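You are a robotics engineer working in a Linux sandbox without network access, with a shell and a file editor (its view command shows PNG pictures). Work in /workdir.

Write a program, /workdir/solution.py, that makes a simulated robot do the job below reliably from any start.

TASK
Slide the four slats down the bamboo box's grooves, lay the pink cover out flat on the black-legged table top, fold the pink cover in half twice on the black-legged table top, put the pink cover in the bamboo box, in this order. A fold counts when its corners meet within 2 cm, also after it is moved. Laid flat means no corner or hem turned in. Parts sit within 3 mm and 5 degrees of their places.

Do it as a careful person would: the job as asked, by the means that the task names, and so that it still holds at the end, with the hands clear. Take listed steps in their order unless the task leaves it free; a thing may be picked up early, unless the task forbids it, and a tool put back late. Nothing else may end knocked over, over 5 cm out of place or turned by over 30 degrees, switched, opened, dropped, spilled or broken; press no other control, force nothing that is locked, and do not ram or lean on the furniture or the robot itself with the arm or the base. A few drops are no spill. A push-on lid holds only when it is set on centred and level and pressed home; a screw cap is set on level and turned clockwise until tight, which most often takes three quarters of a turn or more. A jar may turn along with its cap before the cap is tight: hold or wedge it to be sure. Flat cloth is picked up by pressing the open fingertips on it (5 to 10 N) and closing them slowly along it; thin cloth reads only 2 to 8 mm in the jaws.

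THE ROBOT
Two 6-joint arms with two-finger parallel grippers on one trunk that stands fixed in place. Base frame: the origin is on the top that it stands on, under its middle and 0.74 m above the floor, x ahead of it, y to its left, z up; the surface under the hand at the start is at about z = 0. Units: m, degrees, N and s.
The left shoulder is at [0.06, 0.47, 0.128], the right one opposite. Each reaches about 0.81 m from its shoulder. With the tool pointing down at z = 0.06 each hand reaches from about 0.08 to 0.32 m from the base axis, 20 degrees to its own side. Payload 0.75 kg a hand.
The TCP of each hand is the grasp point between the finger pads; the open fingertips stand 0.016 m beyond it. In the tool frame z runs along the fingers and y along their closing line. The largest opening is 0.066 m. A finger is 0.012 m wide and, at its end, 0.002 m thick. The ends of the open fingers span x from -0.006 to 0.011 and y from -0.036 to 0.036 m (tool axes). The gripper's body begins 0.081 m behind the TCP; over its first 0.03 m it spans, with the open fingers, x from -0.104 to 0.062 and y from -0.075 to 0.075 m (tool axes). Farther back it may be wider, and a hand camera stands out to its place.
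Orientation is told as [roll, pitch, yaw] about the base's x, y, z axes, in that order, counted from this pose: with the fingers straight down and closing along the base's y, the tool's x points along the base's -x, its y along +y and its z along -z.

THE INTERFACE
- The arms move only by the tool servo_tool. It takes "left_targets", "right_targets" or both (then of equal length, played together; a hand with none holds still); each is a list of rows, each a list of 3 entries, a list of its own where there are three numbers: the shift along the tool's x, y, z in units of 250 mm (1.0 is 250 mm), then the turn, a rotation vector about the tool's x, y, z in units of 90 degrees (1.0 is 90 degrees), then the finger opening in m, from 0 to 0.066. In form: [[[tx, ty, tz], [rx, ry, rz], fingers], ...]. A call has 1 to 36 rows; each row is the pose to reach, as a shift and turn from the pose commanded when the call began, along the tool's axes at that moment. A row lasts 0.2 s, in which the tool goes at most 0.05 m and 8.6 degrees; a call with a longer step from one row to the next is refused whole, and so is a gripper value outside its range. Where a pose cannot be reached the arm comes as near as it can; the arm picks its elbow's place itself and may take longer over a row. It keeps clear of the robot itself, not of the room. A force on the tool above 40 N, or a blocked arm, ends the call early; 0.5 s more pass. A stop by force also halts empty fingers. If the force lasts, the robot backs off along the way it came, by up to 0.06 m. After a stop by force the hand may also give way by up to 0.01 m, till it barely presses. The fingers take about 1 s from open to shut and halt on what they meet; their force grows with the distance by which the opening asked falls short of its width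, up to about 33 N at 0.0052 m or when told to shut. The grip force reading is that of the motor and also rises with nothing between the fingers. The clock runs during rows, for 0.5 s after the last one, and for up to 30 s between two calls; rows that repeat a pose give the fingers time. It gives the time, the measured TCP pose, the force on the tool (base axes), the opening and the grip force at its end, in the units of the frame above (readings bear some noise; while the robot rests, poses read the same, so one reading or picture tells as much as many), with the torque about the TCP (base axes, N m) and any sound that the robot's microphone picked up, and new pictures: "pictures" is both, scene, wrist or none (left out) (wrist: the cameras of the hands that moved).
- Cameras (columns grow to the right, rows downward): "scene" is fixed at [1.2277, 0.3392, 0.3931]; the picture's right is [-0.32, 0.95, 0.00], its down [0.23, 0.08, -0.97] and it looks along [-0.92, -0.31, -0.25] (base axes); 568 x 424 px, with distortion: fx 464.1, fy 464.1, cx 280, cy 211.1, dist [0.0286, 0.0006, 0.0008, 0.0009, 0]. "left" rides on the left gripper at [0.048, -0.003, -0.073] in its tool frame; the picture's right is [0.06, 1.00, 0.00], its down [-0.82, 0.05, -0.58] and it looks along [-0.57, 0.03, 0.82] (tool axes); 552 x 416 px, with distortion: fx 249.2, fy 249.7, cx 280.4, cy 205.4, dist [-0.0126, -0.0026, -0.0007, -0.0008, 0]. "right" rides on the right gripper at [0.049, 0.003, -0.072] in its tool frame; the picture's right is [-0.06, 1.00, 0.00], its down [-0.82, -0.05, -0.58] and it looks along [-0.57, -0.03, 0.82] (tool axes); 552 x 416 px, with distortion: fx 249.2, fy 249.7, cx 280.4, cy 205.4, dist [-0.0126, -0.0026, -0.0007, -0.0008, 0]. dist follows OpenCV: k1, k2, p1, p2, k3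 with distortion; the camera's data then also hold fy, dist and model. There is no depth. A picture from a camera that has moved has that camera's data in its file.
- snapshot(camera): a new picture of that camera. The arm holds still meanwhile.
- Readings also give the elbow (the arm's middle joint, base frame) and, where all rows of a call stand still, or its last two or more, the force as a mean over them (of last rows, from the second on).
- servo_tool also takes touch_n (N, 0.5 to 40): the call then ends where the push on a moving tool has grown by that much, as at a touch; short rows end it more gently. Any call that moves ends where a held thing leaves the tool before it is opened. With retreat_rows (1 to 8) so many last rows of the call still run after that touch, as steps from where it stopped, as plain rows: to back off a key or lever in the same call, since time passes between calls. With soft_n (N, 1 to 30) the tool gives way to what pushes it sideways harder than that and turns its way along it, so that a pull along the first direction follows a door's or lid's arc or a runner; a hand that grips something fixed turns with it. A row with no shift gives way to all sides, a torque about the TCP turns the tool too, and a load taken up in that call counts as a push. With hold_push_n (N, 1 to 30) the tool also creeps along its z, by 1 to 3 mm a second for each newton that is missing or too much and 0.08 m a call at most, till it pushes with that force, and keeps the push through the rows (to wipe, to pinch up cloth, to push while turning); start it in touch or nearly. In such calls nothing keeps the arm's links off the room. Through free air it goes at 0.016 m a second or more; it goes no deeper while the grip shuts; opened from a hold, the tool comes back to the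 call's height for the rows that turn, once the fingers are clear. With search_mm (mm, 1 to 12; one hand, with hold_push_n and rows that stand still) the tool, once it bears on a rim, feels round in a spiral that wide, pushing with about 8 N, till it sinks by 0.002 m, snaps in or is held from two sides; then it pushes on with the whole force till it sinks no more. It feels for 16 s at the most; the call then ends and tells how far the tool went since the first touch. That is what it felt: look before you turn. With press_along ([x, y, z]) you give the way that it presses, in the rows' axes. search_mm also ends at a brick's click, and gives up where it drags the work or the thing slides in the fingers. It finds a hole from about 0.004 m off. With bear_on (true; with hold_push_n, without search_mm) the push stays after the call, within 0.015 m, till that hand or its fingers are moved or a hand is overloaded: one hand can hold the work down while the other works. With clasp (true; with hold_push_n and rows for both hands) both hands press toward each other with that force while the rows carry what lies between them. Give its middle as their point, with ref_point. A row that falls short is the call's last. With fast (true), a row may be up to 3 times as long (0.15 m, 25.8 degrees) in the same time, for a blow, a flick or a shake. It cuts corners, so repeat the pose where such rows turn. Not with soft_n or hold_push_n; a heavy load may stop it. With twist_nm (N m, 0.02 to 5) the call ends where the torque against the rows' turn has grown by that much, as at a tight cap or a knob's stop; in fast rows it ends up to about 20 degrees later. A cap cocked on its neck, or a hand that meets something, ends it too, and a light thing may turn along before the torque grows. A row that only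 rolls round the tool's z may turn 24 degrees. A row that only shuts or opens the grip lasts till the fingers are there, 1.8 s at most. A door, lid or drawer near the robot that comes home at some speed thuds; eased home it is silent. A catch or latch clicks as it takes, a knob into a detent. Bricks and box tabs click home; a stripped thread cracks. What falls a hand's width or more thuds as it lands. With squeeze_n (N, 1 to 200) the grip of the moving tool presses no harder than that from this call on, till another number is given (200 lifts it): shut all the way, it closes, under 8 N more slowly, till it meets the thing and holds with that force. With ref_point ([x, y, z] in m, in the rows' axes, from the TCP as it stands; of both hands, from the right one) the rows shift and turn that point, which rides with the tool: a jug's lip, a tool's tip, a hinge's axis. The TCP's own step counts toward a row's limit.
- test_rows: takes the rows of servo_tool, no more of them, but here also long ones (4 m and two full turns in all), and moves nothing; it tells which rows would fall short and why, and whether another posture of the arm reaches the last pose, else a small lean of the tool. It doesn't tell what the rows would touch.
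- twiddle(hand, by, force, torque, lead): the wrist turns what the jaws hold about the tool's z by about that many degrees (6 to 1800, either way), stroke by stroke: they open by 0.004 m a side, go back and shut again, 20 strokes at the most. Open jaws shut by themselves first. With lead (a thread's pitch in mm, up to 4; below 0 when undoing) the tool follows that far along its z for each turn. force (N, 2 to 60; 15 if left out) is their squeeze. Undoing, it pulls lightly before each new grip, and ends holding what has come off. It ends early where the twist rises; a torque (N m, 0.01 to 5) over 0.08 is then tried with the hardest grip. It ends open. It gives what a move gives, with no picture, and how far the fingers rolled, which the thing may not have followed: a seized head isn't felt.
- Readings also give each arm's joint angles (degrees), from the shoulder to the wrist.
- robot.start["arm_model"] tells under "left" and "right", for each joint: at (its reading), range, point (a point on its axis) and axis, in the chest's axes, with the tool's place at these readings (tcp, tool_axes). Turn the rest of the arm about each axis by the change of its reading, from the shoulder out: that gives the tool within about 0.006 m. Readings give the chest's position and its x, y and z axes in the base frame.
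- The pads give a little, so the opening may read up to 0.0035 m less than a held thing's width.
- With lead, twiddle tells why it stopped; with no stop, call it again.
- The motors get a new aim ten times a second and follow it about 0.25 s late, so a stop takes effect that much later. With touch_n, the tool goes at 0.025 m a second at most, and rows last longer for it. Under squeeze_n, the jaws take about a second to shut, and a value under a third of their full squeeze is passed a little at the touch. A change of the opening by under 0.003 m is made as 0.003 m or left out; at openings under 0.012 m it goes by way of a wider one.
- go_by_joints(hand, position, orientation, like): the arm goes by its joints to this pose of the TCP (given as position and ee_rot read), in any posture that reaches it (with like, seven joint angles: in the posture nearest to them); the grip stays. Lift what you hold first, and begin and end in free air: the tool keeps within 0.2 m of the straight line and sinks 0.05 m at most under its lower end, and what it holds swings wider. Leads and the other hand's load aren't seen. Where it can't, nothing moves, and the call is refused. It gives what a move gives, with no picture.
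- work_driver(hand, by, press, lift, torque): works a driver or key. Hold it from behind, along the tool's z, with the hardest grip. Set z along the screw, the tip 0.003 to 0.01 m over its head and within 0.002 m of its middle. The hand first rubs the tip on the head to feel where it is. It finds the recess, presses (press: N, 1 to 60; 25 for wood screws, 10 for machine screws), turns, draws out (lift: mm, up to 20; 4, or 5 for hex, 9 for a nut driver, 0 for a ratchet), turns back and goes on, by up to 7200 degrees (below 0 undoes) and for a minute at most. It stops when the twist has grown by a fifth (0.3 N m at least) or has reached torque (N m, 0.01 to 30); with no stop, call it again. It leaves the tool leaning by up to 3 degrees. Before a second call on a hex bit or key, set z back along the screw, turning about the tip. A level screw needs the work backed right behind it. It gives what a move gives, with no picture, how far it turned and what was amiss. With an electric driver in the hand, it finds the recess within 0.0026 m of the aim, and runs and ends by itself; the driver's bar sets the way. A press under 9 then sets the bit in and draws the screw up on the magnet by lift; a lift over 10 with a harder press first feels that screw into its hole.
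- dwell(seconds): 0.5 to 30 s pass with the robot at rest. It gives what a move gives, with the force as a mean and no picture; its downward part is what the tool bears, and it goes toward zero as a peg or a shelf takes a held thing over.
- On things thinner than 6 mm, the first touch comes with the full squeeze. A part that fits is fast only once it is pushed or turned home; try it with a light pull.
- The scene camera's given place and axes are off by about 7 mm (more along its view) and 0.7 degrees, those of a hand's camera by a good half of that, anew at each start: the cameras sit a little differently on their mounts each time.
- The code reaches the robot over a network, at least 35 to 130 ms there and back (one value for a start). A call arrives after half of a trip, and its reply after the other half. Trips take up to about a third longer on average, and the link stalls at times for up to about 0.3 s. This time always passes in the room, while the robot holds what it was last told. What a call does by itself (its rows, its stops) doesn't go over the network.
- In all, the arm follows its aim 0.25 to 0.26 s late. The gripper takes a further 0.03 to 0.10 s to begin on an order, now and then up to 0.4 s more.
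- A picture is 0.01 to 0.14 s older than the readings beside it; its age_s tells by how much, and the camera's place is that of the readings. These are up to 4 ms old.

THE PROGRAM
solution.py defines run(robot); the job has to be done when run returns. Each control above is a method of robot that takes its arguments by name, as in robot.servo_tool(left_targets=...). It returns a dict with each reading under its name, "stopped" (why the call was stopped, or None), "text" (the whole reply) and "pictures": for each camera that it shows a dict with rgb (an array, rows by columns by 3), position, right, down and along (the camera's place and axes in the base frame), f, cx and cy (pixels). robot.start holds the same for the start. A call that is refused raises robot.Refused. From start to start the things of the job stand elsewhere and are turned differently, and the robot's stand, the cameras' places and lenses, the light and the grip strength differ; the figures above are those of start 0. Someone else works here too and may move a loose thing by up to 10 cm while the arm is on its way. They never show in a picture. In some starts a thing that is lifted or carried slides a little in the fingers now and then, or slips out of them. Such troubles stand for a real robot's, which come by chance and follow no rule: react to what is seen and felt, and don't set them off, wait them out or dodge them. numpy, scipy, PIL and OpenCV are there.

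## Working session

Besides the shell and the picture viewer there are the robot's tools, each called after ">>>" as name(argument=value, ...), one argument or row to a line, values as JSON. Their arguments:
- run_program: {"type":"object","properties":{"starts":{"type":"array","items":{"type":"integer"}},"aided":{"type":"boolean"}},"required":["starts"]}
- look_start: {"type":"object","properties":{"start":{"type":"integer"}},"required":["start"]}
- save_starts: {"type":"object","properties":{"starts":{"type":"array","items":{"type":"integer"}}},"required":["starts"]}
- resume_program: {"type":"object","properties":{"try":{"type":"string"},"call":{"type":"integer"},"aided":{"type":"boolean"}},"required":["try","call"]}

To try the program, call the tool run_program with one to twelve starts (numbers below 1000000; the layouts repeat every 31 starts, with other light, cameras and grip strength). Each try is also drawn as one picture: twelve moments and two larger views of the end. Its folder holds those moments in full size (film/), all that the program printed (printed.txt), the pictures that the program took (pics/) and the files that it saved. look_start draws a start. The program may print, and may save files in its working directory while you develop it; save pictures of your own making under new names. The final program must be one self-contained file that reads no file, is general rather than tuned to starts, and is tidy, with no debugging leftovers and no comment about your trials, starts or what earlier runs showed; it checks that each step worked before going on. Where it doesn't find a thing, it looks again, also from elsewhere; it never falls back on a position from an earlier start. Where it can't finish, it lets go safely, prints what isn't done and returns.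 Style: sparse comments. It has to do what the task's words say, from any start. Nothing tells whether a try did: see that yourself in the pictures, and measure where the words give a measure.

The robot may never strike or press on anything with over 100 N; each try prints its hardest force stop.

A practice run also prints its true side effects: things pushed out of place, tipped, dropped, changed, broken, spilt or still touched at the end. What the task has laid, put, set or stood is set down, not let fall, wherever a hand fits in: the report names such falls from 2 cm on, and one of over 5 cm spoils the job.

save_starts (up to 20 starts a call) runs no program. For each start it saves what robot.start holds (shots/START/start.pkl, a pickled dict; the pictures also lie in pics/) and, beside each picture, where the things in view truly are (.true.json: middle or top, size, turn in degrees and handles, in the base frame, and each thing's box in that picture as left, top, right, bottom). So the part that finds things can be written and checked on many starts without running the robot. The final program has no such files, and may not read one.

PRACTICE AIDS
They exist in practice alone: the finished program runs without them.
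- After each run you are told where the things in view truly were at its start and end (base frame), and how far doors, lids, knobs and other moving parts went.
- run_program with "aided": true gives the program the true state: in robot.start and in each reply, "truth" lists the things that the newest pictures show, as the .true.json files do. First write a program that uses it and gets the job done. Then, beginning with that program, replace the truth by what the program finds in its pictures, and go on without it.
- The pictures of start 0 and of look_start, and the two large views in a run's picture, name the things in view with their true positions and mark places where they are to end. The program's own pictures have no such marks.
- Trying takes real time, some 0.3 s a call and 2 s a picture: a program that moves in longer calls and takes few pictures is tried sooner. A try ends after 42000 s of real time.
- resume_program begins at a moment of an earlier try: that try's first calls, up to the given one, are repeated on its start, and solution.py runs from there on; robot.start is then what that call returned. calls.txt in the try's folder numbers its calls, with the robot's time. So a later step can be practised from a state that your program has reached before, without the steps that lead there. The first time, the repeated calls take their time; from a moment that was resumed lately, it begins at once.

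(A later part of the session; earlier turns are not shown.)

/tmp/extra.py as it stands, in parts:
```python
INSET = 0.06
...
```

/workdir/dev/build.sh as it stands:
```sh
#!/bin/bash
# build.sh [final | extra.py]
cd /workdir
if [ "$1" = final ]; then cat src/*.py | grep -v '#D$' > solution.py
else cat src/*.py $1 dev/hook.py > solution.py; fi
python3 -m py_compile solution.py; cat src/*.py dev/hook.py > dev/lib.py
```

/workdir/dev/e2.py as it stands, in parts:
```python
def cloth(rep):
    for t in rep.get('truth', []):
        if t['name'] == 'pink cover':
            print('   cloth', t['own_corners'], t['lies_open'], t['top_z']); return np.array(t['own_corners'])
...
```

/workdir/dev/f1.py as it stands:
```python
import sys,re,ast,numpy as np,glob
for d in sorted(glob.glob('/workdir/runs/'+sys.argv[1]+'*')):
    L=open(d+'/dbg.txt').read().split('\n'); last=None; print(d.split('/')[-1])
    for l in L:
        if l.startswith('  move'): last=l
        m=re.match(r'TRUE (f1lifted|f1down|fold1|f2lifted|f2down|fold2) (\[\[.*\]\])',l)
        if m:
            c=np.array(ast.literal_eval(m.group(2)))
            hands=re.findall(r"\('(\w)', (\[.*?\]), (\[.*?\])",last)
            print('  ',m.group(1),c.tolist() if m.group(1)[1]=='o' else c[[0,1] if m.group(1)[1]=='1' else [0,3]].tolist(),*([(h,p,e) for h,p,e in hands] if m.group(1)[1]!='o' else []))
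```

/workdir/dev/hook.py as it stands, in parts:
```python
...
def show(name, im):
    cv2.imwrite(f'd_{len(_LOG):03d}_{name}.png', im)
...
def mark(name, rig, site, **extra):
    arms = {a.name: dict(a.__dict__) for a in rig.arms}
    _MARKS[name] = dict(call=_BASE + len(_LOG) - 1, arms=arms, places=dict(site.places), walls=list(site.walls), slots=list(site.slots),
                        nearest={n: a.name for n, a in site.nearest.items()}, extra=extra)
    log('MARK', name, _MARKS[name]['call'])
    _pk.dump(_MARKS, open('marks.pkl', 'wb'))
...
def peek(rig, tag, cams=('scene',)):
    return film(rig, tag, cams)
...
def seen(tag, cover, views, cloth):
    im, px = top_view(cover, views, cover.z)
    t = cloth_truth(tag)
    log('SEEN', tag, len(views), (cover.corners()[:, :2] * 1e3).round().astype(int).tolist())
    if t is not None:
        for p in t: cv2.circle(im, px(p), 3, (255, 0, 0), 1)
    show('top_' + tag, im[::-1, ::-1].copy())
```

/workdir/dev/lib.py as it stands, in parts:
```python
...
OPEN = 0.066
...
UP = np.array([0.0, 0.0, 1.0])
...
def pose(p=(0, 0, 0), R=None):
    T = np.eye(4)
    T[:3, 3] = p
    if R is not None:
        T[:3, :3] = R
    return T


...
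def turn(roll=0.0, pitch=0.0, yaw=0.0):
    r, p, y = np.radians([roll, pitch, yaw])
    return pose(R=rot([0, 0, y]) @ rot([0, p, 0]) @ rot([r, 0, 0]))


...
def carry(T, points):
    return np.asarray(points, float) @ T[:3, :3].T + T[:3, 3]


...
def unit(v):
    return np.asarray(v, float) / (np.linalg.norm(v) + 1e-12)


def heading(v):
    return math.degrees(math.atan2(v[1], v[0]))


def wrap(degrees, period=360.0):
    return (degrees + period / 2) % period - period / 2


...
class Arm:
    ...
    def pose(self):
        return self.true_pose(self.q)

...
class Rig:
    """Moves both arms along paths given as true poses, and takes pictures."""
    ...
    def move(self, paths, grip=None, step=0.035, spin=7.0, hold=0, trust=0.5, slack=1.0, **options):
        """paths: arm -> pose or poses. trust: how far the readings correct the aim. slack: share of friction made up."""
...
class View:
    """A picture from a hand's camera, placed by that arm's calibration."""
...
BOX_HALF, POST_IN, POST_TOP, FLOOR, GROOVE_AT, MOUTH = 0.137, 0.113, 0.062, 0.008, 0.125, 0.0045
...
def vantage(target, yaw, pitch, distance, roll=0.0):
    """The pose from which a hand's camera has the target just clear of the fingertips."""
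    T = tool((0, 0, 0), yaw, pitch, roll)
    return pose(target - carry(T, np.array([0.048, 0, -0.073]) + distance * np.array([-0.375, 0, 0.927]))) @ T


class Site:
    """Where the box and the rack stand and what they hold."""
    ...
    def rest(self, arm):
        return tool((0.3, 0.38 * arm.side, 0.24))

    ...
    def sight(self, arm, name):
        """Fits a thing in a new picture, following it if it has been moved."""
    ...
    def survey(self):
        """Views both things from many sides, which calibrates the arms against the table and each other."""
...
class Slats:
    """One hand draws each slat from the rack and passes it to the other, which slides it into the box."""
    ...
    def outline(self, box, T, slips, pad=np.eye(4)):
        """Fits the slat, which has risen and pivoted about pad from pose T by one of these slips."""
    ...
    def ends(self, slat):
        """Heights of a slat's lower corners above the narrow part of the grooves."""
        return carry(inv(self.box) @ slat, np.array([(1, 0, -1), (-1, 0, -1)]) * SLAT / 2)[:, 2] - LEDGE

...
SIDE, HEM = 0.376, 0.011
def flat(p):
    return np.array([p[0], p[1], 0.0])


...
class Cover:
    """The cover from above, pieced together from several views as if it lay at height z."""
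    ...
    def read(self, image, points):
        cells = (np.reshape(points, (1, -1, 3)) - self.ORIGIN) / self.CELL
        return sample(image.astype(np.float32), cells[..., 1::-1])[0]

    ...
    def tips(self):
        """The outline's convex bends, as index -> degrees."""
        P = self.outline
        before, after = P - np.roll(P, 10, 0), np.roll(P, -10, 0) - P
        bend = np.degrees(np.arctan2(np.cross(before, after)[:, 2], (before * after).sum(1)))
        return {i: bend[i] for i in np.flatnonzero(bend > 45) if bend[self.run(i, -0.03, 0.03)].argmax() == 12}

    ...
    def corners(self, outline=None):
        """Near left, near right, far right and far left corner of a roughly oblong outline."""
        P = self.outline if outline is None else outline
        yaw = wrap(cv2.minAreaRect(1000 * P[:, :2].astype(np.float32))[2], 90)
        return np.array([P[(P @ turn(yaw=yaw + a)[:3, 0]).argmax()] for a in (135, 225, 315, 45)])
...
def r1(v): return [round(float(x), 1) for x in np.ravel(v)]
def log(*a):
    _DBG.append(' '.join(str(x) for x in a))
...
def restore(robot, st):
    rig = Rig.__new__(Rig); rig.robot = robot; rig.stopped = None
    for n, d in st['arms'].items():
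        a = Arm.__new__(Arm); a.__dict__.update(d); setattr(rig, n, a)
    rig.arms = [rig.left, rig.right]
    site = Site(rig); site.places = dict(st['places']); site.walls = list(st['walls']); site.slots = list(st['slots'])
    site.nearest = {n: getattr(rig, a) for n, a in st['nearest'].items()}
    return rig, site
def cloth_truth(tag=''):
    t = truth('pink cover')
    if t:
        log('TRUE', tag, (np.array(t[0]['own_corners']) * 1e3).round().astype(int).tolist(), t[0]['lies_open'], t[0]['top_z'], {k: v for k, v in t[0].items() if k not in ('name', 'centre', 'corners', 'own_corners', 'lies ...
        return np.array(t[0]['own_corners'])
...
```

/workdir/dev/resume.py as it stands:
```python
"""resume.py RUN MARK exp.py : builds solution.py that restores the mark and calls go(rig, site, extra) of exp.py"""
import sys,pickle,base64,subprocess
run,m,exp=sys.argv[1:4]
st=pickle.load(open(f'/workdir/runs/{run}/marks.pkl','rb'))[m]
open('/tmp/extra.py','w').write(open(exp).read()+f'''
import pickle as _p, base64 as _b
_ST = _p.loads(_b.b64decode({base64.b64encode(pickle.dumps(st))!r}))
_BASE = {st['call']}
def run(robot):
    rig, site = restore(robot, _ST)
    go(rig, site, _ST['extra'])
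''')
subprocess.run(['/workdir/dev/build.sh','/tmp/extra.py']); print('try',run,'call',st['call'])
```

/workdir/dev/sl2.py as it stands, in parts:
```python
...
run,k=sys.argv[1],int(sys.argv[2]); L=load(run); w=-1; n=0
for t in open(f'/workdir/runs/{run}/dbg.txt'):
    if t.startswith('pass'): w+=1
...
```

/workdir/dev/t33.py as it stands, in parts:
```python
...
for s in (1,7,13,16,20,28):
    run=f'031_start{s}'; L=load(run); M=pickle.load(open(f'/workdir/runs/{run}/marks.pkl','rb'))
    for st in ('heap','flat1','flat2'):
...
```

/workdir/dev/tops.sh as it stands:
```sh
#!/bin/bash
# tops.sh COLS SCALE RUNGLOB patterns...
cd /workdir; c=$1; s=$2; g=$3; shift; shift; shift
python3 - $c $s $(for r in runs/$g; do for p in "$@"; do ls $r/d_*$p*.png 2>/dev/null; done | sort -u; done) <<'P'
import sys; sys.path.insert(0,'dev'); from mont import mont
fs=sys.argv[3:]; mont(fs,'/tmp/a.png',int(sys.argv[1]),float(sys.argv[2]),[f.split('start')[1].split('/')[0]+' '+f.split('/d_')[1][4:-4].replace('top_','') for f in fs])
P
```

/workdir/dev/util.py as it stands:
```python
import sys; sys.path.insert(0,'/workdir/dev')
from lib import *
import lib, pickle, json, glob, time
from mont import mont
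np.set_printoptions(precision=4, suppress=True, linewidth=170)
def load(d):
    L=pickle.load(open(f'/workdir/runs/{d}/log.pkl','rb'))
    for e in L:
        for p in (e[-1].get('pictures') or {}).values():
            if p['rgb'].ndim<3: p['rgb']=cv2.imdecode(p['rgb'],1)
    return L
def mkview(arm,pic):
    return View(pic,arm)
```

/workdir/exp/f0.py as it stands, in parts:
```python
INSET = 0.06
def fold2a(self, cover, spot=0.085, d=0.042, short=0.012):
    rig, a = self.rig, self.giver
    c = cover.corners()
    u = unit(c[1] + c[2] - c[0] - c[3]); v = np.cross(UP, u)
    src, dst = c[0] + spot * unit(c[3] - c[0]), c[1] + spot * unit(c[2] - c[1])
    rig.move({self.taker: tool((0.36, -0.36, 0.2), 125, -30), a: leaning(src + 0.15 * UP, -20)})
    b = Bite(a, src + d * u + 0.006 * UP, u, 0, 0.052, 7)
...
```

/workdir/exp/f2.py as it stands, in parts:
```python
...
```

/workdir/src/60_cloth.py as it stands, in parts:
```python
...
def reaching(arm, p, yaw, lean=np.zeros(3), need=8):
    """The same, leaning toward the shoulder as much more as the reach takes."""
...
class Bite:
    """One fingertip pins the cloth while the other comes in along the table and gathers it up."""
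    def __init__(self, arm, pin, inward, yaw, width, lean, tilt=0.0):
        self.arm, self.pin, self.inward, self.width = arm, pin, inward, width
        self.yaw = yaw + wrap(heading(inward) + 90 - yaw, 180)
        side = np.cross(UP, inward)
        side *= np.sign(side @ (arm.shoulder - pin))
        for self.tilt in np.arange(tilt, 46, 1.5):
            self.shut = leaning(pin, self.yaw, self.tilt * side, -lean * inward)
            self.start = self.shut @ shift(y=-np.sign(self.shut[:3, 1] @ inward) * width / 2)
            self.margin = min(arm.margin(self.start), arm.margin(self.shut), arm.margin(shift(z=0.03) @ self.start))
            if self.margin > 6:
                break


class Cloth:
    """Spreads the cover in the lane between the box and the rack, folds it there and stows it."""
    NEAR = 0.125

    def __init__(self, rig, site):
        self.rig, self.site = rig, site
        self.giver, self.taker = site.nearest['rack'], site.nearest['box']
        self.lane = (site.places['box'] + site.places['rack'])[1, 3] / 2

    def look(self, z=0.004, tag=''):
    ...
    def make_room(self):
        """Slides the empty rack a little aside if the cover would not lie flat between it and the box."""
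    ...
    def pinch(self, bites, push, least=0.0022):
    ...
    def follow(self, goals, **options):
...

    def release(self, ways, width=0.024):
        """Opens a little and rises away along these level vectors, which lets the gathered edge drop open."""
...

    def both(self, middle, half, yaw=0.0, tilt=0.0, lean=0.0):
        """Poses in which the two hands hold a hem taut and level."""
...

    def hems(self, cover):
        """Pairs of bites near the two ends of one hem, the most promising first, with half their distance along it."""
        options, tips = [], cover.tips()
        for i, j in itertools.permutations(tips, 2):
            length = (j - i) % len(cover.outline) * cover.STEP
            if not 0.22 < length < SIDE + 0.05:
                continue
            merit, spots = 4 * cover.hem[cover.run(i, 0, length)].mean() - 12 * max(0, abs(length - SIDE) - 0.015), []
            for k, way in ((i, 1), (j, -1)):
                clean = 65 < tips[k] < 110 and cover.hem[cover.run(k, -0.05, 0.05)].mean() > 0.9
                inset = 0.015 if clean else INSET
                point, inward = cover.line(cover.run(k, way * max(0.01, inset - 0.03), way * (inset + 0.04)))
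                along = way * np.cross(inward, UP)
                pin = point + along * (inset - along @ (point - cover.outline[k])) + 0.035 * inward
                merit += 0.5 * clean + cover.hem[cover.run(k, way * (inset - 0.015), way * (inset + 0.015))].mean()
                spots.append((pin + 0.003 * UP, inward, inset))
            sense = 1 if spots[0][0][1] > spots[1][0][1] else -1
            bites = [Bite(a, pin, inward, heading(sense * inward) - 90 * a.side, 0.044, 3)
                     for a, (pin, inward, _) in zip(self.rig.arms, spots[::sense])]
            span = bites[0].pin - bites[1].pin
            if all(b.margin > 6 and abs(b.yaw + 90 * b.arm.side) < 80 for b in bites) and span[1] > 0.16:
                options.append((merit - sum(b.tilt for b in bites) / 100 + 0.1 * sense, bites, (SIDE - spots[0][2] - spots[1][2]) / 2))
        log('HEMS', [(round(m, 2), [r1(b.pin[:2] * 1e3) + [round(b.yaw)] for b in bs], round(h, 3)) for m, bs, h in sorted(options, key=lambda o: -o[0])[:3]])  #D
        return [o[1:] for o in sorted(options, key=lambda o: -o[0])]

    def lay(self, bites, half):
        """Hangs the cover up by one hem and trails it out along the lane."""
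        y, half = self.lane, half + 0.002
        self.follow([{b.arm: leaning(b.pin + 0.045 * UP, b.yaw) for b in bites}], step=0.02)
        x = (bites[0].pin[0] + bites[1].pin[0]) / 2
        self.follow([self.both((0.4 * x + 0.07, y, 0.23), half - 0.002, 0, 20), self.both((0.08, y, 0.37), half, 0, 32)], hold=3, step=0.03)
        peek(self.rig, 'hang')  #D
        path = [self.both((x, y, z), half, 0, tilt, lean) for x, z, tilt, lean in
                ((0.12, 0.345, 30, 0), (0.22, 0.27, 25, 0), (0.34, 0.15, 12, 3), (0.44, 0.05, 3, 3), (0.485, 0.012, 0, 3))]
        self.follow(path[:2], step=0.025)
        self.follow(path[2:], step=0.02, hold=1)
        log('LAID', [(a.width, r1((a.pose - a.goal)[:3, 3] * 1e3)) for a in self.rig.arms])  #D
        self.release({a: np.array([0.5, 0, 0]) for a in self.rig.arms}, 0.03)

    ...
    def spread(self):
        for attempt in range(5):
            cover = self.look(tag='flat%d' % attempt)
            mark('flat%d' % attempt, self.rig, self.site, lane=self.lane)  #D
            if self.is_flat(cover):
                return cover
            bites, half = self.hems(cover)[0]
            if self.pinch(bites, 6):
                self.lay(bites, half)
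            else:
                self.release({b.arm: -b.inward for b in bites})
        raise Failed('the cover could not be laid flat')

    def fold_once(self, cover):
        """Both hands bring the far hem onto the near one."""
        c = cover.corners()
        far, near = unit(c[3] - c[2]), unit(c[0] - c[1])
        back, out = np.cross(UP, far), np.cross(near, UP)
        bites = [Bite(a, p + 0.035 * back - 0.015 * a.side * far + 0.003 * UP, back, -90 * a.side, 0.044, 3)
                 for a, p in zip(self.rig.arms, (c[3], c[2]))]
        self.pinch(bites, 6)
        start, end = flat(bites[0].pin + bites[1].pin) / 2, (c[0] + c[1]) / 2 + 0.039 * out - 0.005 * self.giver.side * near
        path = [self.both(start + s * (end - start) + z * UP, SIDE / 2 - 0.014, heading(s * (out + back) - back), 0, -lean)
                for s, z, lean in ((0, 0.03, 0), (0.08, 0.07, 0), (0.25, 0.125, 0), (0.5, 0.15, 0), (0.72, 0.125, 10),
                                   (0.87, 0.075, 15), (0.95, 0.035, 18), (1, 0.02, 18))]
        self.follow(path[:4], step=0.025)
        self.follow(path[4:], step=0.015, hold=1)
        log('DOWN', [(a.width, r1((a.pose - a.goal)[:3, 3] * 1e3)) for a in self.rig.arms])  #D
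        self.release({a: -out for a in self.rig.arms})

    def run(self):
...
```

>>> resume_program(
  try="014_start2",
  call=240,
  aided=true,
)

```text
start 2: the program ran to its end; ended at 453 s after 6 calls; force stops 0; side effects: none; picture: runs/036_start2/film.png
truly, at the start (base frame, m): side slat middle [0.296, 0.347, 0.034], turned 19.0 degrees; side slat middle [0.313, 0.3, 0.034], turned 19.0 degrees; side slat middle [0.329, 0.252, 0.034], turned 19.0 degrees; side slat middle [0.345, 0.205, 0.034], turned 19.0 degrees; pink cover middle [0.355, -0.059, 0.021], its own corners [[0.281, 0.054, 0.04], [0.318, -0.106, 0.003], [0.369, -0.193, 0.003], [0.449, 0.079, 0.01]], 32% lying open; black-legged table top top [0.29, -0.05, 0.0], turned -90.0 degrees; bamboo box top [0.305, -0.4, 0.009], turned 0.0 degrees; slat insert middle [0.321, 0.276, 0.012], turned -71.0 degrees; bamboo box middle [0.305, -0.4, 0.031], turned -90.0 degrees; yellow t-shirt middle [0.594, -0.5, 0.035], its own corners (two of the hem, then the upper outer ends) [[0.513, -0.495, 0.002], [0.589, -0.477, 0.001], [0.61, -0.598, 0.001], [0.533, -0.427, 0.003]], the middle of its top edge [0.686, -0.552, 0.002], 17% lying open
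truly, at the end (base frame, m): side slat middle [0.321, -0.279, 0.035], turned 178.0 degrees; side slat middle [0.441, -0.41, 0.035], turned -92.0 degrees; side slat middle [0.191, -0.398, 0.035], turned -92.0 degrees; side slat middle [0.31, -0.529, 0.035], turned 178.0 degrees; pink cover middle [0.355, -0.059, 0.021], its own corners [[0.281, 0.054, 0.04], [0.318, -0.106, 0.003], [0.369, -0.193, 0.003], [0.449, 0.079, 0.01]], 32% lying open; bamboo box top [0.316, -0.404, 0.009], turned -2.0 degrees; slat insert middle [0.316, 0.311, 0.012], turned -71.0 degrees; bamboo box middle [0.316, -0.404, 0.031], turned -92.0 degrees
 spread
    bites, half = self.hems(cover)[0]
                  ~~~~~~~~~~~~~~~~^^^
IndexError: list index out of range
```

```bash
cd /workdir && r=$(ls runs | tail -1); grep -v '^  snap\|^  move\|^margins\|^MARK' runs/$r/dbg.txt | sed 's/np.float64//g' | cut -c1-230; dev/tops.sh 4 0.9 $r top_
```

```text
ROOM [142.0, -257.9, 35.0]
TRUE flat0 [[281, 54, 40], [318, -106, 3], [369, -193, 3], [449, 79, 10]] 0.32 0.07 {}
SEEN flat0 2 [[255, 7], [375, -190], [510, -100], [457, 79]]
FLAT [230.8, 161.9, 186.3, 214.0] 0.315 [47.4] 88 27 [25.7]
HEMS []
Traceback (most recent call last):
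  File "solution.py", line 1300, in run
    try: _run(_Rec(robot))
         ~~~~^^^^^^^^^^^^^
  File "solution.py", line 1269, in run
    go(rig, site, _ST['extra'])
    ~~^^^^^^^^^^^^^^^^^^^^^^^^^
  File "solution.py", line 1262, in go
    Cloth(rig, site).run()
    ~~~~~~~~~~~~~~~~~~~~^^
  File "solution.py", line 1231, in run
    cover = self.spread()
  File "solution.py", line 1205, in spread
    bites, half = self.hems(cover)[0]
                  ~~~~~~~~~~~~~~~~^^^
IndexError: list index out of range

real time 10 cpu 1
```

View /tmp/a.png

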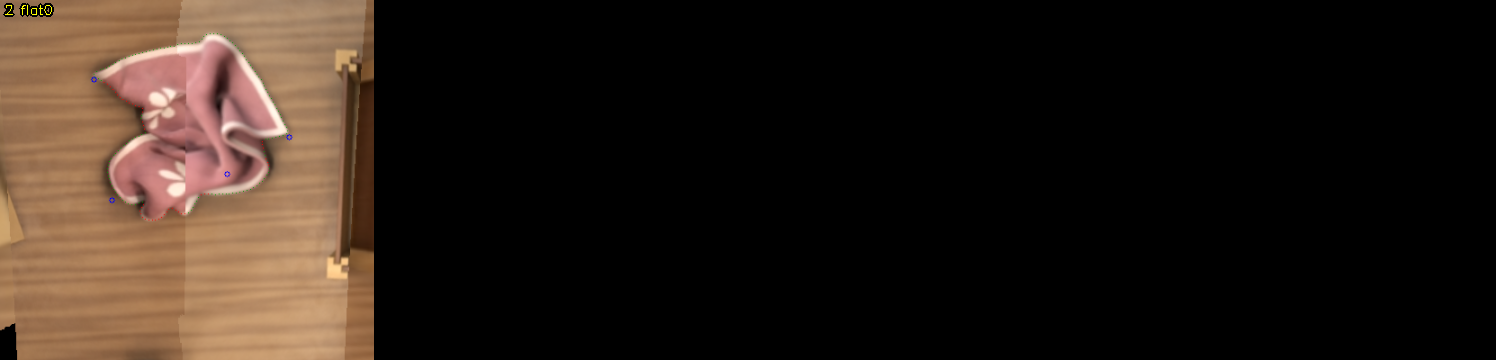

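```bash
cd /workdir && python3 - <<'E'
s=open('src/60_cloth.py').read()
s=s.replace("""            bites = [Bite(a, pin, inward, heading(sense * inward) - 90 * a.side, 0.044, 3)
                     for a, (pin, inward, _) in zip(self.rig.arms, spots[::sense])]
            span = bites[0].pin - bites[1].pin
            if all(b.margin > 6 and abs(b.yaw + 90 * b.arm.side) < 80 for b in bites) and span[1] > 0.16:
""","""            span = sense * (spots[0][0] - spots[1][0])[1]
            bites = [Bite(a, pin, inward, heading(sense * inward) - 90 * a.side, 0.044, 3, np.clip(270 * (0.245 - span), 0, 30))
                     for a, (pin, inward, _) in zip(self.rig.arms, spots[::sense])]
            log('  cand', round(length, 3), round(merit, 2), round(span, 3), [(r1(b.pin[:2] * 1e3), round(b.yaw), round(b.margin), round(b.tilt)) for b in bites])  #D
            if all(b.margin > 6 and abs(b.yaw + 90 * b.arm.side) < 80 for b in bites) and span > 0.13:
""")
s=s.replace("self.yaw = yaw + wrap(heading(inward) + 90 - yaw, 180)","self.yaw = wrap(yaw + wrap(heading(inward) + 90 - yaw, 180))")
open('src/60_cloth.py','w').write(s)
E
dev/build.sh exp/f1.py; cat > dev/cl.py <<'E'
from util import *
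import re, ast
def opened(run):
    return load(run), pickle.load(open(f'/workdir/runs/{run}/marks.pkl', 'rb')), open(f'/workdir/runs/{run}/dbg.txt').read().split('\n')
def stage(D, name):
    """views, true corners, cloth at a mark made right after a look"""
    L, M, dbg = D; st = M[name]
    k = [i for i, l in enumerate(dbg) if l.startswith('SEEN ' + name + ' ')][-1]; n = int(dbg[k].split()[2])
    snaps = [l.split() for l in dbg[:k] if l.startswith('  snap')][-n:]
    rig, site = restore(None, st); views = []
    for _, i, cam in snaps:
        a = getattr(rig, cam); views.append(View(L[int(i)][2]['pictures'][cam], a))
    t = [x for x in L[int(i)][2].get('truth', []) if x['name'] == 'pink cover']
    cl = Cloth(rig, site); cl.lane = st['extra'].get('lane', cl.lane)
    return views, np.array(t[0]['own_corners']) if t else None, cl
def grid(x0, x1, y0, y1, res, z):
    X, Y = np.meshgrid(np.arange(x0, x1, res), np.arange(y0, y1, res), indexing='ij')
    return np.stack([X, Y, 0 * X + z], -1)
def said():
    print(*[x.replace('np.float64', '')[:230] for x in lib._DBG], sep='\n'); lib._DBG.clear()
E
cd dev; cat > t34.py <<'E'
from cl import *
lib.INSET=0.07
vs,t,cl=stage(opened('036_start2'),'flat0'); c=Cover(vs,0.004); print({r1(c.outline[i][:2]*1e3).__repr__():round(b) for i,b in c.tips().items()}); cl.hems(c); said()
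E
python3 t34.py
```

```text
{'[262.9, -50.2]': 70, '[322.2, -164.4]': 52, '[375.3, -189.9]': 93, '[512.5, -90.2]': 51, '[456.8, 78.8]': 114, '[278.3, 35.3]': 50, '[255.1, 7.2]': 93}
  cand 0.395 5.55 0.001 [([327.5, -112.5], -83, 22, 30), ([443.5, -113.4], -146, -2, 45)]
  cand 0.255 4.34 0.05 [([443.5, -113.4], -146, -9, 45), ([415.3, -163.4], -41, 37, 30)]
  cand 0.358 5.96 0.133 [([451.3, 5.0], -75, 24, 30), ([419.9, -128.5], 31, 13, 30)]
  cand 0.37 2.07 0.003 [([306.6, 4.5], 53, 33, 30), ([436.6, 1.1], -134, 7, 30)]
  cand 0.25 2.28 0.005 [([342.5, 5.7], -33, 21, 30), ([436.6, 1.1], -134, 7, 30)]
  cand 0.305 2.8 0.025 [([327.6, 26.5], 36, 27, 30), ([436.6, 1.1], -134, 7, 30)]
  cand 0.26 2.15 0.062 [([300.3, -31.8], -80, 19, 30), ([325.2, -93.9], 95, 24, 30)]
  cand 0.34 2.82 0.09 [([300.3, -31.8], -80, 19, 30), ([311.8, -121.3], 174, 36, 30)]
  cand 0.285 2.93 0.079 [([307.6, -42.6], -58, 22, 30), ([311.8, -121.3], 174, 36, 30)]
HEMS [((5.26), [[451.3, 5.0, -75], [419.9, -128.5, 31]], 0.118)]
```

```bash
cd /workdir && python3 - <<'E'
s=open('src/60_cloth.py').read()
s=s.replace("cover.hem[cover.run(k, -0.05, 0.05)].mean() > 0.9","cover.hem[cover.run(k, -0.03, 0.03)].mean() > 0.9")
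s=s.replace("""            for k, way in ((i, 1), (j, -1)):
""","""            merit -= sum(tips[k] > 70 for k in cover.run(i, 0.04, length - 0.04) if k in tips)
            for k, way in ((i, 1), (j, -1)):
""")
open('src/60_cloth.py','w').write(s)
E
sed -i 's/^INSET = .*/INSET = 0.07/' exp/f0.py exp/f2.py exp/f1.py; dev/build.sh exp/f1.py; (cd dev; python3 t34.py | tail -1); python3 dev/resume.py 014_start2 slats exp/f2.py
cat > dev/l.sh <<'E'
#!/bin/bash
cd /workdir; r=${1:-$(ls runs | tail -1)}; echo $r
sed -n '/^ROOM\|^START/,$p' runs/$r/dbg.txt | grep -v '^  snap\|^  move\|^margins\|^MARK\|^  cand\|^  File\|^    ' | sed 's/np.float64//g; s/, /,/g' | cut -c1-200
E
chmod +x dev/l.sh
```

```text
HEMS [((5.89), [[451.3, 5.0, -75], [373.6, -153.9, 27]], 0.145)]
try 014_start2 call 240
```

>>> resume_program(
  try="014_start2",
  call=240,
  aided=true,
)

```text
start 2: the program ran to its end; ended at 536 s after 50 calls; force stops 0; side effects: none; picture: runs/037_start2/film.png
truly, at the start (base frame, m): side slat middle [0.296, 0.347, 0.034], turned 19.0 degrees; side slat middle [0.313, 0.3, 0.034], turned 19.0 degrees; side slat middle [0.329, 0.252, 0.034], turned 19.0 degrees; side slat middle [0.345, 0.205, 0.034], turned 19.0 degrees; pink cover middle [0.355, -0.059, 0.021], its own corners [[0.281, 0.054, 0.04], [0.318, -0.106, 0.003], [0.369, -0.193, 0.003], [0.449, 0.079, 0.01]], 32% lying open; black-legged table top top [0.29, -0.05, 0.0], turned -90.0 degrees; bamboo box top [0.305, -0.4, 0.009], turned 0.0 degrees; slat insert middle [0.321, 0.276, 0.012], turned -71.0 degrees; bamboo box middle [0.305, -0.4, 0.031], turned -90.0 degrees; yellow t-shirt middle [0.594, -0.5, 0.035], its own corners (two of the hem, then the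 upper outer ends) [[0.513, -0.495, 0.002], [0.589, -0.477, 0.001], [0.61, -0.598, 0.001], [0.533, -0.427, 0.003]], the middle of its top edge [0.686, -0.552, 0.002], 17% lying open
truly, at the end (base frame, m): side slat middle [0.321, -0.279, 0.035], turned 178.0 degrees; side slat middle [0.441, -0.41, 0.035], turned -92.0 degrees; side slat middle [0.191, -0.398, 0.035], turned -92.0 degrees; side slat middle [0.31, -0.529, 0.035], turned 178.0 degrees; pink cover middle [0.194, -0.088, 0.013], its own corners [[0.104, -0.155, 0.023], [0.111, -0.184, 0.003], [0.1, -0.186, 0.01], [0.101, -0.167, 0.012]], 26% lying open; black-legged table top top [0.29, -0.05, 0.0], turned -90.0 degrees; bamboo box top [0.316, -0.404, 0.009], turned -2.0 degrees; slat insert middle [0.317, 0.311, 0.012], turned -71.0 degrees; bamboo box middle [0.316, -0.404, 0.031], turned -92.0 degrees
```

```bash
cd /workdir && dev/l.sh; dev/tops.sh 5 0.75 $(ls runs | tail -1) top_
```

```text
037_start2
ROOM [142.0,-257.9,35.0]
TRUE flat0 [[281,54,40],[318,-106,3],[369,-193,3],[449,79,10]] 0.32 0.07 {}
SEEN flat0 2 [[255,7],[377,-191],[511,-99],[456,78]]
FLAT [232.7,162.5,185.8,213.8] 0.316 [46.5] 92 31 [25.9]
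HEMS [((5.93),[[451.5,4.8,-75],[372.7,-154.6,28]],0.145)]
PINCH [('left',0.0041,23,20,[4.3,-1.3,4.3]),('right',0.0033,23,19,[4.1,-3.4,5.0])]
TRUE hang [[116,150,11],[89,-178,3],[80,-196,360],[118,165,340]] 0.09 0.372 {}
LAID [(0.0037,[-12.9,-8.4,-5.1]),(0.003,[-11.3,14.2,-4.4])]
TRUE flat1 [[122,188,6],[110,-186,3],[481,-197,3],[496,175,3]] 0.99 0.014 {}
SEEN flat1 4 [[126,188],[118,-181],[487,-194],[502,178]]
FLAT [368.5,369.0,372.6,376.5] 1.005 [1.2] 0 0 [-1.7]
PINCH [('left',0.0037,0,24,[5.7,-1.1,-0.3]),('right',0.0044,0,29,[1.7,0.2,0.7])]
DOWN [(0.0037,[-5.8,-0.7,-0.3]),(0.0041,[-5.0,1.0,-3.0])]
TRUE fold1 [[126,191,3],[112,-186,3],[101,-188,9],[121,182,15]] 0.51 0.019 {}
SEEN fold1 2 [[129,194],[107,-185],[294,-187],[315,182]]
PINCH [('left',0.0074,0,35,[-0.2,3.7,-1.2])]
TRUE f2down [[127,-127,64],[111,-184,3],[100,-186,9],[107,-157,46]] 0.26 0.064 {}
DOWN [(0.0044,[-1.4,0.3,-9.7])]
TRUE fold2 [[104,-155,23],[111,-184,3],[100,-186,10],[101,-167,12]] 0.26 0.051 {}
SEEN fold2 2 [[120,17],[112,-189],[295,-191],[303,2]]
real time 214 cpu 3
```

View /tmp/a.png

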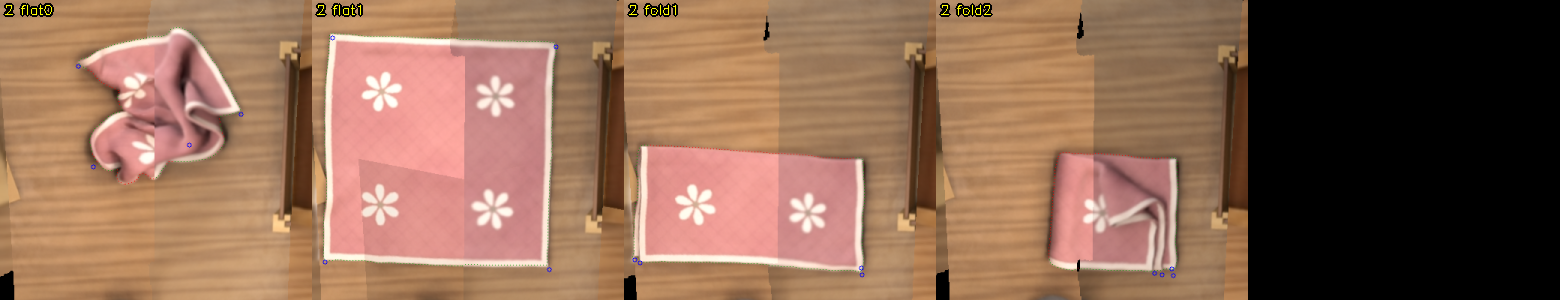

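```bash
cd /workdir && python3 - <<'E'
s=open('src/60_cloth.py').read()
s=s.replace("inset = 0.015 if clean else INSET","inset = 0.015 if clean else 0.07")
s=s.replace("""                options.append((merit - sum(b.tilt for b in bites) / 100 + 0.1 * sense, bites, (SIDE - spots[0][2] - spots[1][2]) / 2))
""","""                options.append((merit - sum(b.tilt for b in bites) / 100 + 0.1 * sense, bites, [s[2] for s in spots[::sense]]))
""")
s=s.replace("round(h, 3)) for m","h) for m")
s=s.replace("with half their distance along it","with their distances from the corners")
s=s.replace("def lay(self, bites, half):","def lay(self, bites, insets):")
s=s.replace("        y, half = self.lane, half + 0.002\n","        y, half = self.lane + (insets[1] - insets[0]) / 2, (SIDE - sum(insets)) / 2 + 0.001\n")
s=s.replace("bites, half = self.hems(cover)[0]","bites, insets = self.hems(cover)[0]").replace("self.lay(bites, half)","self.lay(bites, insets)")
s=s.replace("(0.44, 0.05, 3, 3), (0.485, 0.012, 0, 3))]","(0.44, 0.05, 3, 3), (0.495, 0.014, 0, 3))]")
i=s.index("    def fold_once")
s=s[:i]+'''    def land(self, path, way):
        """Follows a path slowly, making up on its last leg for how far the hands lag or sag before it."""
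        self.follow(path[:-1], step=0.015, hold=1)
        misses = {a: (a.pose - a.goal)[:3, 3] for a in path[-1]}
        across = np.cross(UP, way)
        drift = np.mean(list(misses.values()), 0) @ across
        self.follow([{a: pose(across * (misses[a] @ across - drift) - misses[a]) @ T for a, T in path[-1].items()}], step=0.01, hold=1)
        log('DOWN', [(a.width, r1(misses[a] * 1e3), r1((a.pose - T)[:3, 3] * 1e3)) for a, T in path[-1].items()])  #D

    def fold(self, cover, layers):
        """Both hands bring the far edge onto the near one."""
        width, depth, lean, push, insets, tilt, short, aside = FOLDS[layers]
        c = cover.corners()
        far, near = unit(c[3] - c[2]), unit(c[0] - c[1])
        back, out = np.cross(UP, far), np.cross(near, UP)
        bites = [Bite(a, p + depth * back - inset * a.side * far + 0.003 * layers * UP, back, -90 * a.side, width, lean, tilt)
                 for a, p, inset in zip(self.rig.arms, (c[3], c[2]), insets)]
        self.pinch(bites, push)
        start, half = flat(bites[0].pin + bites[1].pin) / 2, np.linalg.norm(bites[0].pin - bites[1].pin) / 2 + 0.001
        hemmed = c[1] + (start - c[2]) @ far * near if layers == 2 else (c[0] + c[1]) / 2
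        end = hemmed + (depth + short) * out + aside * near
        path = [self.both(start + s * (end - start) + (z + 0.012 * s * (layers - 1)) * UP, half, heading(s * (out + back) - back), tilt, -lean)
                for s, z, lean in ((0, 0.03, 0), (0.08, 0.07, 0), (0.25, 0.125, 0), (0.5, 0.15, 0), (0.72, 0.125, 10),
                                   (0.87, 0.075, 15), (0.94, 0.04, 17), (1, 0.02, 17))]
        self.follow(path[:4], step=0.025)
        peek(self.rig, 'mid%d' % layers, ('scene', 'left', 'right'))  #D
        self.land(path[4:], out)
        peek(self.rig, 'down%d' % layers, ('scene', 'left', 'right'))  #D
        self.release({a: -out for a in self.rig.arms})

    def turn_strip(self, cover):
        """Lifts the once folded cover by its open edge and lays it lengthwise, where both hands reach both its ends."""
        c = cover.corners()
        along = unit(c[0] - c[1])
        out = np.cross(along, UP)
        bites = [Bite(a, p + 0.043 * out - 0.02 * a.side * along + 0.006 * UP, out, -90 * a.side, 0.052, 6)
                 for a, p in zip(self.rig.arms, c[:2])]
        self.pinch(bites, 8)
        middle, half = flat(bites[0].pin + bites[1].pin) / 2, np.linalg.norm(bites[0].pin - bites[1].pin) / 2

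        def at(p, yaw, lean=0):
            F = pose(p) @ turn(yaw=yaw)
            return {a: reaching(a, carry(F, (0, half * a.side, 0)), yaw - 90 * a.side, -lean * F[:3, 0]) for a in self.rig.arms}

        x, y = self.NEAR + SIDE / 2, -0.085
        self.follow([at(middle + s * out + z * UP, heading(out)) for s, z in ((0, 0.035), (0.03, 0.11), (0.08, 0.2))], step=0.02)
        self.follow([at((0.27, -0.02, 0.24), 20), at((0.3, 0.02, 0.24), 55), at((x, y + 0.16, 0.22), 90)], hold=3, step=0.025, spin=4)
        peek(self.rig, 'thang')  #D
        self.follow([at((x, y + s, z), 90, lean) for s, z, lean in
                     ((0.16, 0.165, 0), (0.12, 0.13, 0), (0.07, 0.085, 3), (0.03, 0.04, 5), (0, 0.024, 5))], step=0.015, hold=1)
        self.release({a: np.array([0, -0.5, 0]) for a in self.rig.arms}, 0.026)

    def stow(self, cover):
        """One hand takes all four corners, and trails the folded cover into the box along its diagonal."""
        rig, arm, depth = self.rig, self.taker, 0.058
        c = cover.corners()
        out = unit(unit(c[0] - c[1]) + unit(c[2] - c[1]))
        rig.move({self.giver: self.site.rest(self.giver), arm: vantage(self.site.places['box'][:3, 3], 90, 10, 0.3)}, hold=2)
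        self.site.sight(arm, 'box')
        bite = Bite(arm, c[1] + depth * out + 0.012 * UP, out, 135, OPEN, 7)
        self.pinch([bite], 10)
        pin = flat(bite.pin)
        self.follow([{arm: reaching(arm, pin + s * out + z * UP, bite.yaw)} for s, z in
                     ((0.015, 0.07), (0.06, 0.15), (0.11, 0.23), (0.11, 0.3))], step=0.018)
        peek(rig, 'shang')  #D
        box = self.site.places['box']
        way = max(((box @ turn(yaw=45 + 90 * k))[:3, 0] for k in range(4)), key=lambda v: v @ out)
        yaw, end = bite.yaw + wrap(heading(way) - heading(out)), box[:3, 3] + FLOOR * UP + (depth - SIDE / 8 ** 0.5) * way
        path = [{arm: reaching(arm, end + s * way + z * UP, yaw, -lean * way)} for s, z, lean in
                ((0.17, 0.295, 0), (0.205, 0.235, 0), (0.15, 0.19, 0), (0.08, 0.125, 5), (0.025, 0.06, 8), (0, 0.028, 8))]
        self.follow(path[:1], step=0.025, hold=4)
        self.follow(path[1:2], step=0.02, hold=3)
        self.follow(path[2:], step=0.012, hold=1)
        self.release({arm: -0.3 * way}, 0.03)
        rig.move({arm: vantage(box[:3, 3] + [0.02, 0, 0], 0, 5, 0.33)}, grip=OPEN, hold=2)
        peek(rig, 'end', ('scene', 'right'))  #D

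    def run(self):
        self.make_room()
        cover = self.spread()
        self.fold(cover, 1)
        cover = self.look(0.009, 'fold1')
        self.turn_strip(cover)
        cover = self.look(0.009, 'turned')
        self.fold(cover, 2)
        cover = self.look(0.02, 'fold2')
        self.stow(cover)
'''
s=s.replace("""            mark('flat%d' % attempt, self.rig, self.site, lane=self.lane)  #D
""","")
s=s.replace("class Cloth:","""FOLDS = {1: (0.044, 0.035, 3, 6, (0.015, 0.015), 0, 0.008, 0.007), 2: (0.052, 0.043, 6, 8, (0.024, 0.02), 27, 0.012, 0.0)}


class Cloth:""")
open('src/60_cloth.py','w').write(s)
h=open('dev/hook.py').read()
h=h.replace("    show('top_' + tag, im[::-1, ::-1].copy())\n","    show('top_' + tag, im[::-1, ::-1].copy())\n    mark(tag, cloth.rig, cloth.site, lane=cloth.lane)\n")
open('dev/hook.py','w').write(h)
E
cat > exp/full.py <<'E'
def run(robot):
    rig = Rig(robot); site = Site(rig); site.survey()
    Slats(rig, site).run(); mark('slats', rig, site)
    Cloth(rig, site).run()
E
cat > exp/g1.py <<'E'
def go(rig, site, extra):
    Cloth(rig, site).run()
E
python3 dev/resume.py 014_start2 slats exp/g1.py
```

```text
try 014_start2 call 240
```

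>>> resume_program(
  try="014_start2",
  call=240,
  aided=true,
)

```text
start 2: the program ran to its end; ended at 625 s after 94 calls; force stops 0; side effects: none; picture: runs/038_start2/film.png
truly, at the start (base frame, m): side slat middle [0.296, 0.347, 0.034], turned 19.0 degrees; side slat middle [0.313, 0.3, 0.034], turned 19.0 degrees; side slat middle [0.329, 0.252, 0.034], turned 19.0 degrees; side slat middle [0.345, 0.205, 0.034], turned 19.0 degrees; pink cover middle [0.355, -0.059, 0.021], its own corners [[0.281, 0.054, 0.04], [0.318, -0.106, 0.003], [0.369, -0.193, 0.003], [0.449, 0.079, 0.01]], 32% lying open; black-legged table top top [0.29, -0.05, 0.0], turned -90.0 degrees; bamboo box top [0.305, -0.4, 0.009], turned 0.0 degrees; slat insert middle [0.321, 0.276, 0.012], turned -71.0 degrees; bamboo box middle [0.305, -0.4, 0.031], turned -90.0 degrees; yellow t-shirt middle [0.594, -0.5, 0.035], its own corners (two of the hem, then the upper outer ends) [[0.513, -0.495, 0.002], [0.589, -0.477, 0.001], [0.61, -0.598, 0.001], [0.533, -0.427, 0.003]], the middle of its top edge [0.686, -0.552, 0.002], 17% lying open
truly, at the end (base frame, m): side slat middle [0.321, -0.279, 0.035], turned 178.0 degrees; side slat middle [0.441, -0.41, 0.035], turned -92.0 degrees; side slat middle [0.191, -0.398, 0.035], turned -92.0 degrees; side slat middle [0.31, -0.529, 0.035], turned 178.0 degrees; pink cover middle [0.329, -0.38, 0.032], its own corners [[0.298, -0.241, 0.043], [0.248, -0.494, 0.022], [0.219, -0.477, 0.013], [0.218, -0.462, 0.012]], 24% lying open; black-legged table top top [0.29, -0.05, 0.0], turned -90.0 degrees; bamboo box top [0.316, -0.404, 0.009], turned -2.0 degrees; bamboo box middle [0.316, -0.404, 0.031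], turned -92.0 degrees; slat insert middle [0.317, 0.311, 0.012], turned -71.0 degrees; yellow t-shirt middle [0.594, -0.5, 0.035], its own corners (two of the hem, then the upper outer ends) [[0.513, -0.495, 0.002], [0.589, -0.477, 0.001], [0.61, -0.598, 0.001], [0.533, -0.427, 0.003]], the middle of its top edge [0.686, -0.552, 0.002], 17% lying open
```

```bash
cd /workdir && dev/l.sh | tail -n +6; dev/tops.sh 6 0.65 $(ls runs | tail -1) top_ end_r
```

```text
HEMS [((5.93),[[451.3,5.6,-75],[373.7,-154.0,28]],[0.07,0.015])]
PINCH [('left',0.0041,23,20,[7.5,0.3,4.3]),('right',0.0048,23,19,[3.1,-2.2,4.9])]
TRUE hang [[123,133,11],[90,-205,6],[77,-223,357],[112,144,346]] 0.1 0.373 {}
LAID [(0.0041,[-10.0,-5.2,-7.1]),(0.0026,[-8.9,9.7,-6.1])]
TRUE flat1 [[135,175,5],[117,-200,3],[489,-216,7],[508,158,3]] 0.99 0.01 {}
SEEN flat1 4 [[141,177],[126,-194],[496,-212],[515,161]]
FLAT [370.4,371.0,372.8,374.3] 1.008 [1.9] 0 0 [-2.6]
PINCH [('left',0.0037,0,19,[3.1,-1.5,-0.4]),('right',0.0044,0,29,[6.4,-2.5,3.3])]
TRUE mid1 [[136,175,5],[121,-201,3],[304,-200,157],[325,172,144]] 0.58 0.162 {}
DOWN [(0.0037,[-5.3,1.4,-2.8],[0.6,1.2,-1.6]),(0.0026,[-7.1,-1.2,-4.9],[1.8,-0.8,0.9])]
TRUE down1 [[136,175,5],[112,-194,3],[161,-191,35],[181,184,19]] 0.51 0.041 {}
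TRUE fold1 [[136,175,4],[113,-196,3],[115,-184,11],[149,188,14]] 0.52 0.018 {}
SEEN fold1 2 [[154,200],[123,-195],[306,-206],[328,173]]
PINCH [('left',0.0022,0,38,[-2.5,5.5,-0.5]),('right',0.0074,0,40,[-2.8,2.5,0.5])]
TRUE thang [[281,-90,4],[503,62,216],[491,61,215],[135,70,242]] 0.33 0.242 {}
TRUE turned [[284,-126,3],[486,-127,3],[492,-125,12],[126,-111,7]] 0.45 0.032 {}
SEEN turned 4 [[154,40],[133,-109],[501,-120],[513,57]]
PINCH [('left',0.0118,27,13,[9.5,-1.0,2.5]),('right',0.0089,27,27,[6.8,-2.0,2.6])]
TRUE mid2 [[285,-126,3],[314,-120,150],[311,-124,161],[129,-108,7]] 0.3 0.161 {}
DOWN [(0.0107,[-9.5,4.4,-10.2],[0.3,2.9,0.4]),(0.007,[-6.5,-3.1,-8.1],[-0.3,-4.2,0.4])]
TRUE down2 [[282,-127,3],[182,-122,40],[175,-125,50],[127,-108,6]] 0.27 0.05 {}
TRUE fold2 [[283,-127,3],[167,-124,17],[137,-121,15],[128,-108,6]] 0.28 0.046 {}
SEEN fold2 2 [[162,53],[146,-121],[378,-70],[329,54]]
sight right box 0.78 560 0.51 [-0.8,-1.8,0.3] [-0.43 -0.15  0.01]
PINCH [('right',0.0078,0,40,[-2.4,-4.6,-3.4])]
TRUE shang [[281,-129,3],[270,-8,311],[251,5,306],[237,10,293]] 0.13 0.311 {}
TRUE end [[298,-241,43],[248,-494,22],[219,-477,13],[218,-462,12]] 0.24 0.075 {}
real time 477 cpu 4
```

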